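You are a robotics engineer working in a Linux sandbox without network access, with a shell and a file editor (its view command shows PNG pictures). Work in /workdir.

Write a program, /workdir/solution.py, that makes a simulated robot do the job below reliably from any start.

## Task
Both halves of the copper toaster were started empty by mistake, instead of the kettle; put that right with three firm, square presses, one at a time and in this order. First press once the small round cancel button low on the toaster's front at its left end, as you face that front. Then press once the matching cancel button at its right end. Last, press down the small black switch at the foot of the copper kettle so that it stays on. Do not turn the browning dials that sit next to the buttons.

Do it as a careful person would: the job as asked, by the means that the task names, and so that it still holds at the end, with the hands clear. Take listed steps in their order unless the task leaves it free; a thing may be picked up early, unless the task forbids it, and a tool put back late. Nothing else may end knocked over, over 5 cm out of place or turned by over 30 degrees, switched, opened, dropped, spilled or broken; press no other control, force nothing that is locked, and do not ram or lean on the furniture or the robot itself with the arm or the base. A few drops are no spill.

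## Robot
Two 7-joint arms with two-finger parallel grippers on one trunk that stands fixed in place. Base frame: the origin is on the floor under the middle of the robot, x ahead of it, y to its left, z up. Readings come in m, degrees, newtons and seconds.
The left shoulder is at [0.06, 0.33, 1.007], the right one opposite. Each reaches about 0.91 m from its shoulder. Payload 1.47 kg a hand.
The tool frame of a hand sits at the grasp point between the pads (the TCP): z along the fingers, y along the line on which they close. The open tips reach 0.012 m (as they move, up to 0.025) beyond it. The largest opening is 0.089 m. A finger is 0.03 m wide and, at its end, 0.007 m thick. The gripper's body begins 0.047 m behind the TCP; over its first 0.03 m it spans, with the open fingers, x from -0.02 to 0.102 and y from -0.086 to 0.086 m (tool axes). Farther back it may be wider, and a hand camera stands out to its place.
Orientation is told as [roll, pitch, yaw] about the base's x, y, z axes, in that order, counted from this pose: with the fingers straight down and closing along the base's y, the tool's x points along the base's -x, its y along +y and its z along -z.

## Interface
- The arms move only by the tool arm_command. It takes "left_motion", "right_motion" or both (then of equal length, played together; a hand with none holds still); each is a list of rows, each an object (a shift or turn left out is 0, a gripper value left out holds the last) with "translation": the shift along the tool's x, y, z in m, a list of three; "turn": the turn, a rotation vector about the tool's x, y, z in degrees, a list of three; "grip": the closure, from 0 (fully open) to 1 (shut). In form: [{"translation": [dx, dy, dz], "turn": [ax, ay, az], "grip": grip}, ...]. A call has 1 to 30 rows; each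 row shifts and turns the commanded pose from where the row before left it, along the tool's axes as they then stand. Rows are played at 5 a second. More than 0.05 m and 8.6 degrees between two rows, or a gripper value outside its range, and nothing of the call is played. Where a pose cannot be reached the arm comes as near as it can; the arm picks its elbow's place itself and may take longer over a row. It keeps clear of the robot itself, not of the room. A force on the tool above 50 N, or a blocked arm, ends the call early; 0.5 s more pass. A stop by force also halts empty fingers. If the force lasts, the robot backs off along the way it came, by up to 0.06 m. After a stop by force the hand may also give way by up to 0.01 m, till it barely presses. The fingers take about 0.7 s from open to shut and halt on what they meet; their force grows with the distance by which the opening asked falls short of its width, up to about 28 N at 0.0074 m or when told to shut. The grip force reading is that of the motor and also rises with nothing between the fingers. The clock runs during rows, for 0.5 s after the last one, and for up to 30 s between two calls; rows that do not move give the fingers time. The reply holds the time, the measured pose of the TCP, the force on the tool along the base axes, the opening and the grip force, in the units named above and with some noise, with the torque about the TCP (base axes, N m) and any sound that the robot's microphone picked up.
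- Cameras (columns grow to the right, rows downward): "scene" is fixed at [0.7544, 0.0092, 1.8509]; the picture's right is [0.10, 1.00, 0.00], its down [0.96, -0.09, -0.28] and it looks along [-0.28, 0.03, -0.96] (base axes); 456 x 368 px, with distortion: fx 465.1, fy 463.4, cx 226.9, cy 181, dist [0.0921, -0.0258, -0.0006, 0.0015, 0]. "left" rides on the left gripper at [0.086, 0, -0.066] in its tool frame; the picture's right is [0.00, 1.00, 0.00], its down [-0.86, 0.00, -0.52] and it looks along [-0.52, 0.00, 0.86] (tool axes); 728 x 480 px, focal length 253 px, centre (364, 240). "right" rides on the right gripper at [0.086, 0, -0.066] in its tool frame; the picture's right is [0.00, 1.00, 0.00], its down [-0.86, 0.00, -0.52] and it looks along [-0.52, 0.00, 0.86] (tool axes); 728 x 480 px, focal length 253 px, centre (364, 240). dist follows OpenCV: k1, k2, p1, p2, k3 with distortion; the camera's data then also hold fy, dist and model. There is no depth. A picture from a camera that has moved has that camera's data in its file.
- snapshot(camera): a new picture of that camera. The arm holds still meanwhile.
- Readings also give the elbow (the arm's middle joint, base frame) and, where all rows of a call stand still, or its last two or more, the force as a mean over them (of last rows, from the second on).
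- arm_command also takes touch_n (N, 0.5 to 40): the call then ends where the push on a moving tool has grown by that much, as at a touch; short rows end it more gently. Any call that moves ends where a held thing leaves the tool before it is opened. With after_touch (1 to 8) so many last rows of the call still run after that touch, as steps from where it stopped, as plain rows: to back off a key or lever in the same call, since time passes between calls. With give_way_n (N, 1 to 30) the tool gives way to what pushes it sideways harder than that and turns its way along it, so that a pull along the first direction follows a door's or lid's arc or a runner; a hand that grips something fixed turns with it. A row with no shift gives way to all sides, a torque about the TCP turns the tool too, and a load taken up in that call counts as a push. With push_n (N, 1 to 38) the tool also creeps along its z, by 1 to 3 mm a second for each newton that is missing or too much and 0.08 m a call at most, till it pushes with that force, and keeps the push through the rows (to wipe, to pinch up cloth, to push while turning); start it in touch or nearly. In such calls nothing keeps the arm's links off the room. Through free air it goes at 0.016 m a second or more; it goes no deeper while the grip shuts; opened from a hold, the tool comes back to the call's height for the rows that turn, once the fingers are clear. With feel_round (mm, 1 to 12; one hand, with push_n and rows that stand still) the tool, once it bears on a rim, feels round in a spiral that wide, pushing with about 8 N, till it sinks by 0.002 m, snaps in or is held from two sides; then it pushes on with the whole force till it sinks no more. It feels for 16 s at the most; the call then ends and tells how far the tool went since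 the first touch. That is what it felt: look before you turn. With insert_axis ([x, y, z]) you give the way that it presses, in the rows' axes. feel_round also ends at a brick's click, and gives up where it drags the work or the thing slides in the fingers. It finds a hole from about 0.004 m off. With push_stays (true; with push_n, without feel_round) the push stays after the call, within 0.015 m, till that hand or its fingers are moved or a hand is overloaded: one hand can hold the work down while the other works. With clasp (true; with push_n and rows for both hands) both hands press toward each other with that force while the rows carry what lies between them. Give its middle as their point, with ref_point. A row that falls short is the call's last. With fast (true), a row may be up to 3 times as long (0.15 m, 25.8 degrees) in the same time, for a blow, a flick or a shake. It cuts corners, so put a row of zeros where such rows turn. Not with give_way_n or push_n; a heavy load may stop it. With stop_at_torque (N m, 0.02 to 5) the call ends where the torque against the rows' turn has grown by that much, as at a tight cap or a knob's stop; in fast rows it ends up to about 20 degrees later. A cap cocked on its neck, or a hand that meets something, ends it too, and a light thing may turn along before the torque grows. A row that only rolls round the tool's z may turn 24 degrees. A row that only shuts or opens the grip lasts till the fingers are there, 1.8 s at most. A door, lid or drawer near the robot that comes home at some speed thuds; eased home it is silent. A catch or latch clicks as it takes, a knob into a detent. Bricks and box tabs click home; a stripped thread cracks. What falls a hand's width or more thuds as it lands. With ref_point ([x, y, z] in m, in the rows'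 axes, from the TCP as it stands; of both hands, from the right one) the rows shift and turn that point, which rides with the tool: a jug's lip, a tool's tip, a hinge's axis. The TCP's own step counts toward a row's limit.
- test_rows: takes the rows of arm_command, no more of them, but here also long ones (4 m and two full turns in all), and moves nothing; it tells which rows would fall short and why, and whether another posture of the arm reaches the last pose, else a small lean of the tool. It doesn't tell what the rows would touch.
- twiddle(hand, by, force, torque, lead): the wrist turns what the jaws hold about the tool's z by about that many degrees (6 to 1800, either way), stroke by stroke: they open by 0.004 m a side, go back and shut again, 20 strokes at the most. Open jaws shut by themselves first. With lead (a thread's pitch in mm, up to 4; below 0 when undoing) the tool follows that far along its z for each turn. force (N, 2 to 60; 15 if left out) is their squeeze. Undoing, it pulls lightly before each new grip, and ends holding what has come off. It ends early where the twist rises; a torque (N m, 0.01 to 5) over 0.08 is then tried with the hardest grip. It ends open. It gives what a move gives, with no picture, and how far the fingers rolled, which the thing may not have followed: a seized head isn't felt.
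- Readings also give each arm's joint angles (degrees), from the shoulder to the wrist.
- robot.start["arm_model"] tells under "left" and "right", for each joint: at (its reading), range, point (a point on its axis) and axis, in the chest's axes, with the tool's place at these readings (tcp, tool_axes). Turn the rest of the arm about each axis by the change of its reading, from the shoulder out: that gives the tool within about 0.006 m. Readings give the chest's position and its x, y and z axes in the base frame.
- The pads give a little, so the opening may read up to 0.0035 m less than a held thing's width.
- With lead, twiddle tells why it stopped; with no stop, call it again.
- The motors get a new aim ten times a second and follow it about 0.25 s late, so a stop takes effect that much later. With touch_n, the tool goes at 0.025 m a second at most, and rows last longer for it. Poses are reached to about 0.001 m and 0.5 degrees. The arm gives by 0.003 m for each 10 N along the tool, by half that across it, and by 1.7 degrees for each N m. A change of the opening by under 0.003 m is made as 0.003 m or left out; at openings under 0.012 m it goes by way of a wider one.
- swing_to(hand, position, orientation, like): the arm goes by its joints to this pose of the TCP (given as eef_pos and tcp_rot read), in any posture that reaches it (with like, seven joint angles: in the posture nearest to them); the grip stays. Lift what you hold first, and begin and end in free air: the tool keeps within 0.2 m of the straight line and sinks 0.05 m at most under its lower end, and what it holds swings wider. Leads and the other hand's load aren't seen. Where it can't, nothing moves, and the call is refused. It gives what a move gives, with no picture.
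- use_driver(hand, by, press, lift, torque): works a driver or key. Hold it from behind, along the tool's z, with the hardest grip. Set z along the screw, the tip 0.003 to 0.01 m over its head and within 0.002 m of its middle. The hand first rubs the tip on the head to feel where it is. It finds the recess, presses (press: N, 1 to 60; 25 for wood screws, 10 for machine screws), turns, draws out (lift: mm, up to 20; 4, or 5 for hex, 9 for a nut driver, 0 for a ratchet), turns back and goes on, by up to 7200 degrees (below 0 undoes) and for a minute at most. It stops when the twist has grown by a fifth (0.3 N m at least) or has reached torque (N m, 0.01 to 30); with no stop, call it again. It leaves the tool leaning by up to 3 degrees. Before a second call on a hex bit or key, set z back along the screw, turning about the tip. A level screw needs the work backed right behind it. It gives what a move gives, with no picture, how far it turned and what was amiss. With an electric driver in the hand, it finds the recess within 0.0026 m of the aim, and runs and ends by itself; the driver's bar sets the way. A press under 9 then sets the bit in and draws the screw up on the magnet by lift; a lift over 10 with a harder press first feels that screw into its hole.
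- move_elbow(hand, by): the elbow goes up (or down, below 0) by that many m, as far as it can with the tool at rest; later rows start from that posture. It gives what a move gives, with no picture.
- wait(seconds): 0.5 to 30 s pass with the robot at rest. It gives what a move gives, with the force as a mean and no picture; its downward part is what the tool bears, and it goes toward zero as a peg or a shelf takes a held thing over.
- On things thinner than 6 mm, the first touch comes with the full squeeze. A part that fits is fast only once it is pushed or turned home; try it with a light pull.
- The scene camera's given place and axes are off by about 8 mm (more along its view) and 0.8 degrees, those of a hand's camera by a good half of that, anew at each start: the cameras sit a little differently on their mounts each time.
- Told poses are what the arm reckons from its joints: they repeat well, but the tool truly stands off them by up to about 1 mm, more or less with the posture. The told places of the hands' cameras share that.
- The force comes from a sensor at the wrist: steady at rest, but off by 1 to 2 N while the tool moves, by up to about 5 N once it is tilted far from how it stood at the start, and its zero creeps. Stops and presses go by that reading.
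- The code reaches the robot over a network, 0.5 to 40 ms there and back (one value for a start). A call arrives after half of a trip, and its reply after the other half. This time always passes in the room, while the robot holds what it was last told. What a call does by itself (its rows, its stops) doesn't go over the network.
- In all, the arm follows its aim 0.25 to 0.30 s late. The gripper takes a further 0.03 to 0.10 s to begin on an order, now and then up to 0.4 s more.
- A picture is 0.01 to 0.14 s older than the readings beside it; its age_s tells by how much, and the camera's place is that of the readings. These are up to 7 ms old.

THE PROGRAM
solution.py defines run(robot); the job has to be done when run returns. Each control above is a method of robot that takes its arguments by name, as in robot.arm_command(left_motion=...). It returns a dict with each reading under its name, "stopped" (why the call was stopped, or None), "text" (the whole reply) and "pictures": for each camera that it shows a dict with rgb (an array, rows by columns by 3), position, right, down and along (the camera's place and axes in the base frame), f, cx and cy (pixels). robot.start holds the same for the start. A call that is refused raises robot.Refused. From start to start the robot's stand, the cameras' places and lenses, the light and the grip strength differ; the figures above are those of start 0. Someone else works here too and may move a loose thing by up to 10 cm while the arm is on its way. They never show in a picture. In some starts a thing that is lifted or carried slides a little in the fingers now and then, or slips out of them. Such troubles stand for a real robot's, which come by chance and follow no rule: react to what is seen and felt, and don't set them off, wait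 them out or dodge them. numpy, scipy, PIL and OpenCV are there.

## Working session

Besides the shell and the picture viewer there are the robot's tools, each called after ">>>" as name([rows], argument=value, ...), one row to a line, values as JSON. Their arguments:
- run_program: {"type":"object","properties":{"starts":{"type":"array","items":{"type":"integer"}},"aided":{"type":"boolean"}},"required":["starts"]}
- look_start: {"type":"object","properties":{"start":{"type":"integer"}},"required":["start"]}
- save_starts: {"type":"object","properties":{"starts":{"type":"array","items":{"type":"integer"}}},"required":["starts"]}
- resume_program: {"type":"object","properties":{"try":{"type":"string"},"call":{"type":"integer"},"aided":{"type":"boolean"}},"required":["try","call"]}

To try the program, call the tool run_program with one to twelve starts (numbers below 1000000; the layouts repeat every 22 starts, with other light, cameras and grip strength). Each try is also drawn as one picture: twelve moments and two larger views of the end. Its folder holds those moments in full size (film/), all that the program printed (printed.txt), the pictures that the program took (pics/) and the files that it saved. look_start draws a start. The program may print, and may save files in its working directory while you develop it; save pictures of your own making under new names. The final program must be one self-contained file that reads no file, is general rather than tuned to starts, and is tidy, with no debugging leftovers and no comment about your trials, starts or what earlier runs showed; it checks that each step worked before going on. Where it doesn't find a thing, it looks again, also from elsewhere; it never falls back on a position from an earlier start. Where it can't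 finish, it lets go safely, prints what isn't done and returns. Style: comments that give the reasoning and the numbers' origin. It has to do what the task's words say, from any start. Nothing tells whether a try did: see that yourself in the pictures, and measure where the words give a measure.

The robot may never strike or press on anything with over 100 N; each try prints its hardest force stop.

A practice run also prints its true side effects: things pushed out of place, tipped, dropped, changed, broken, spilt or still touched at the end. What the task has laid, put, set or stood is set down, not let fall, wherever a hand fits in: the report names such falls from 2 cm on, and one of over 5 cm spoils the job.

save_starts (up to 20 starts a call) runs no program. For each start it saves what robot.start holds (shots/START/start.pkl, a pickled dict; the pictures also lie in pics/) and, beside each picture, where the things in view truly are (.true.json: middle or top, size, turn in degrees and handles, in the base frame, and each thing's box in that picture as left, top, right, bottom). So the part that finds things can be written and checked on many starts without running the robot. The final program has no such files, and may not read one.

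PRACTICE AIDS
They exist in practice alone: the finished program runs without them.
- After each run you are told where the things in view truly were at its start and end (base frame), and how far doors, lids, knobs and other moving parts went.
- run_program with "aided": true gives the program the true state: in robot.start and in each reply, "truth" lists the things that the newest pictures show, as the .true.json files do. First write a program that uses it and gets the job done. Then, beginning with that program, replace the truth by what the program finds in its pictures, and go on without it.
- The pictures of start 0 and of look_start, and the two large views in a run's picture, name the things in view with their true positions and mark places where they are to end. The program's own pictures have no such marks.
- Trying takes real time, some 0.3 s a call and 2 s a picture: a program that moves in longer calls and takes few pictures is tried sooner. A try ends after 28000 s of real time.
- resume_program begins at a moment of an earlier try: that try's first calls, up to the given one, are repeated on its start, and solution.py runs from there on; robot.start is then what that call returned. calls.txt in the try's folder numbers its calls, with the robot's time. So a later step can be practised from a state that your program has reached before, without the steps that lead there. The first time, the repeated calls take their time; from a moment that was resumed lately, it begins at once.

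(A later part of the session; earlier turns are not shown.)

View /workdir/dev/z.png

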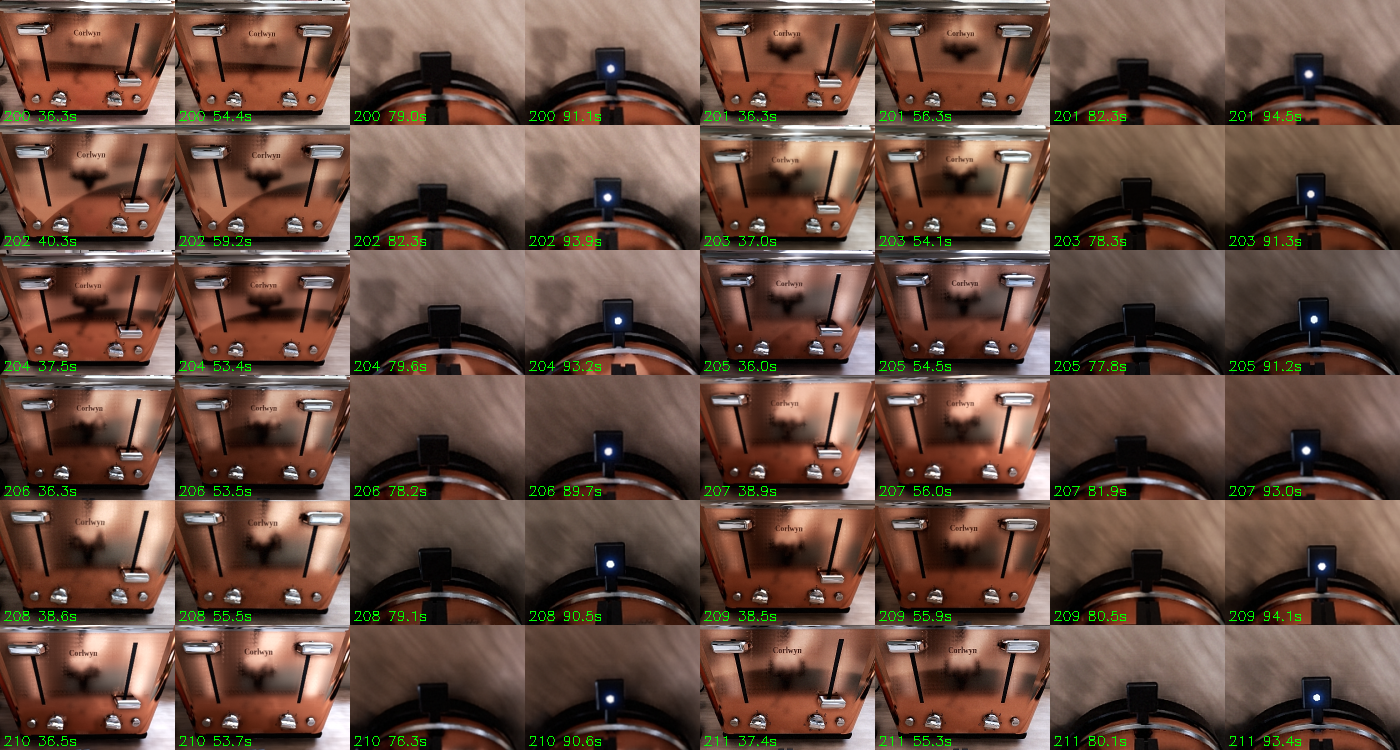

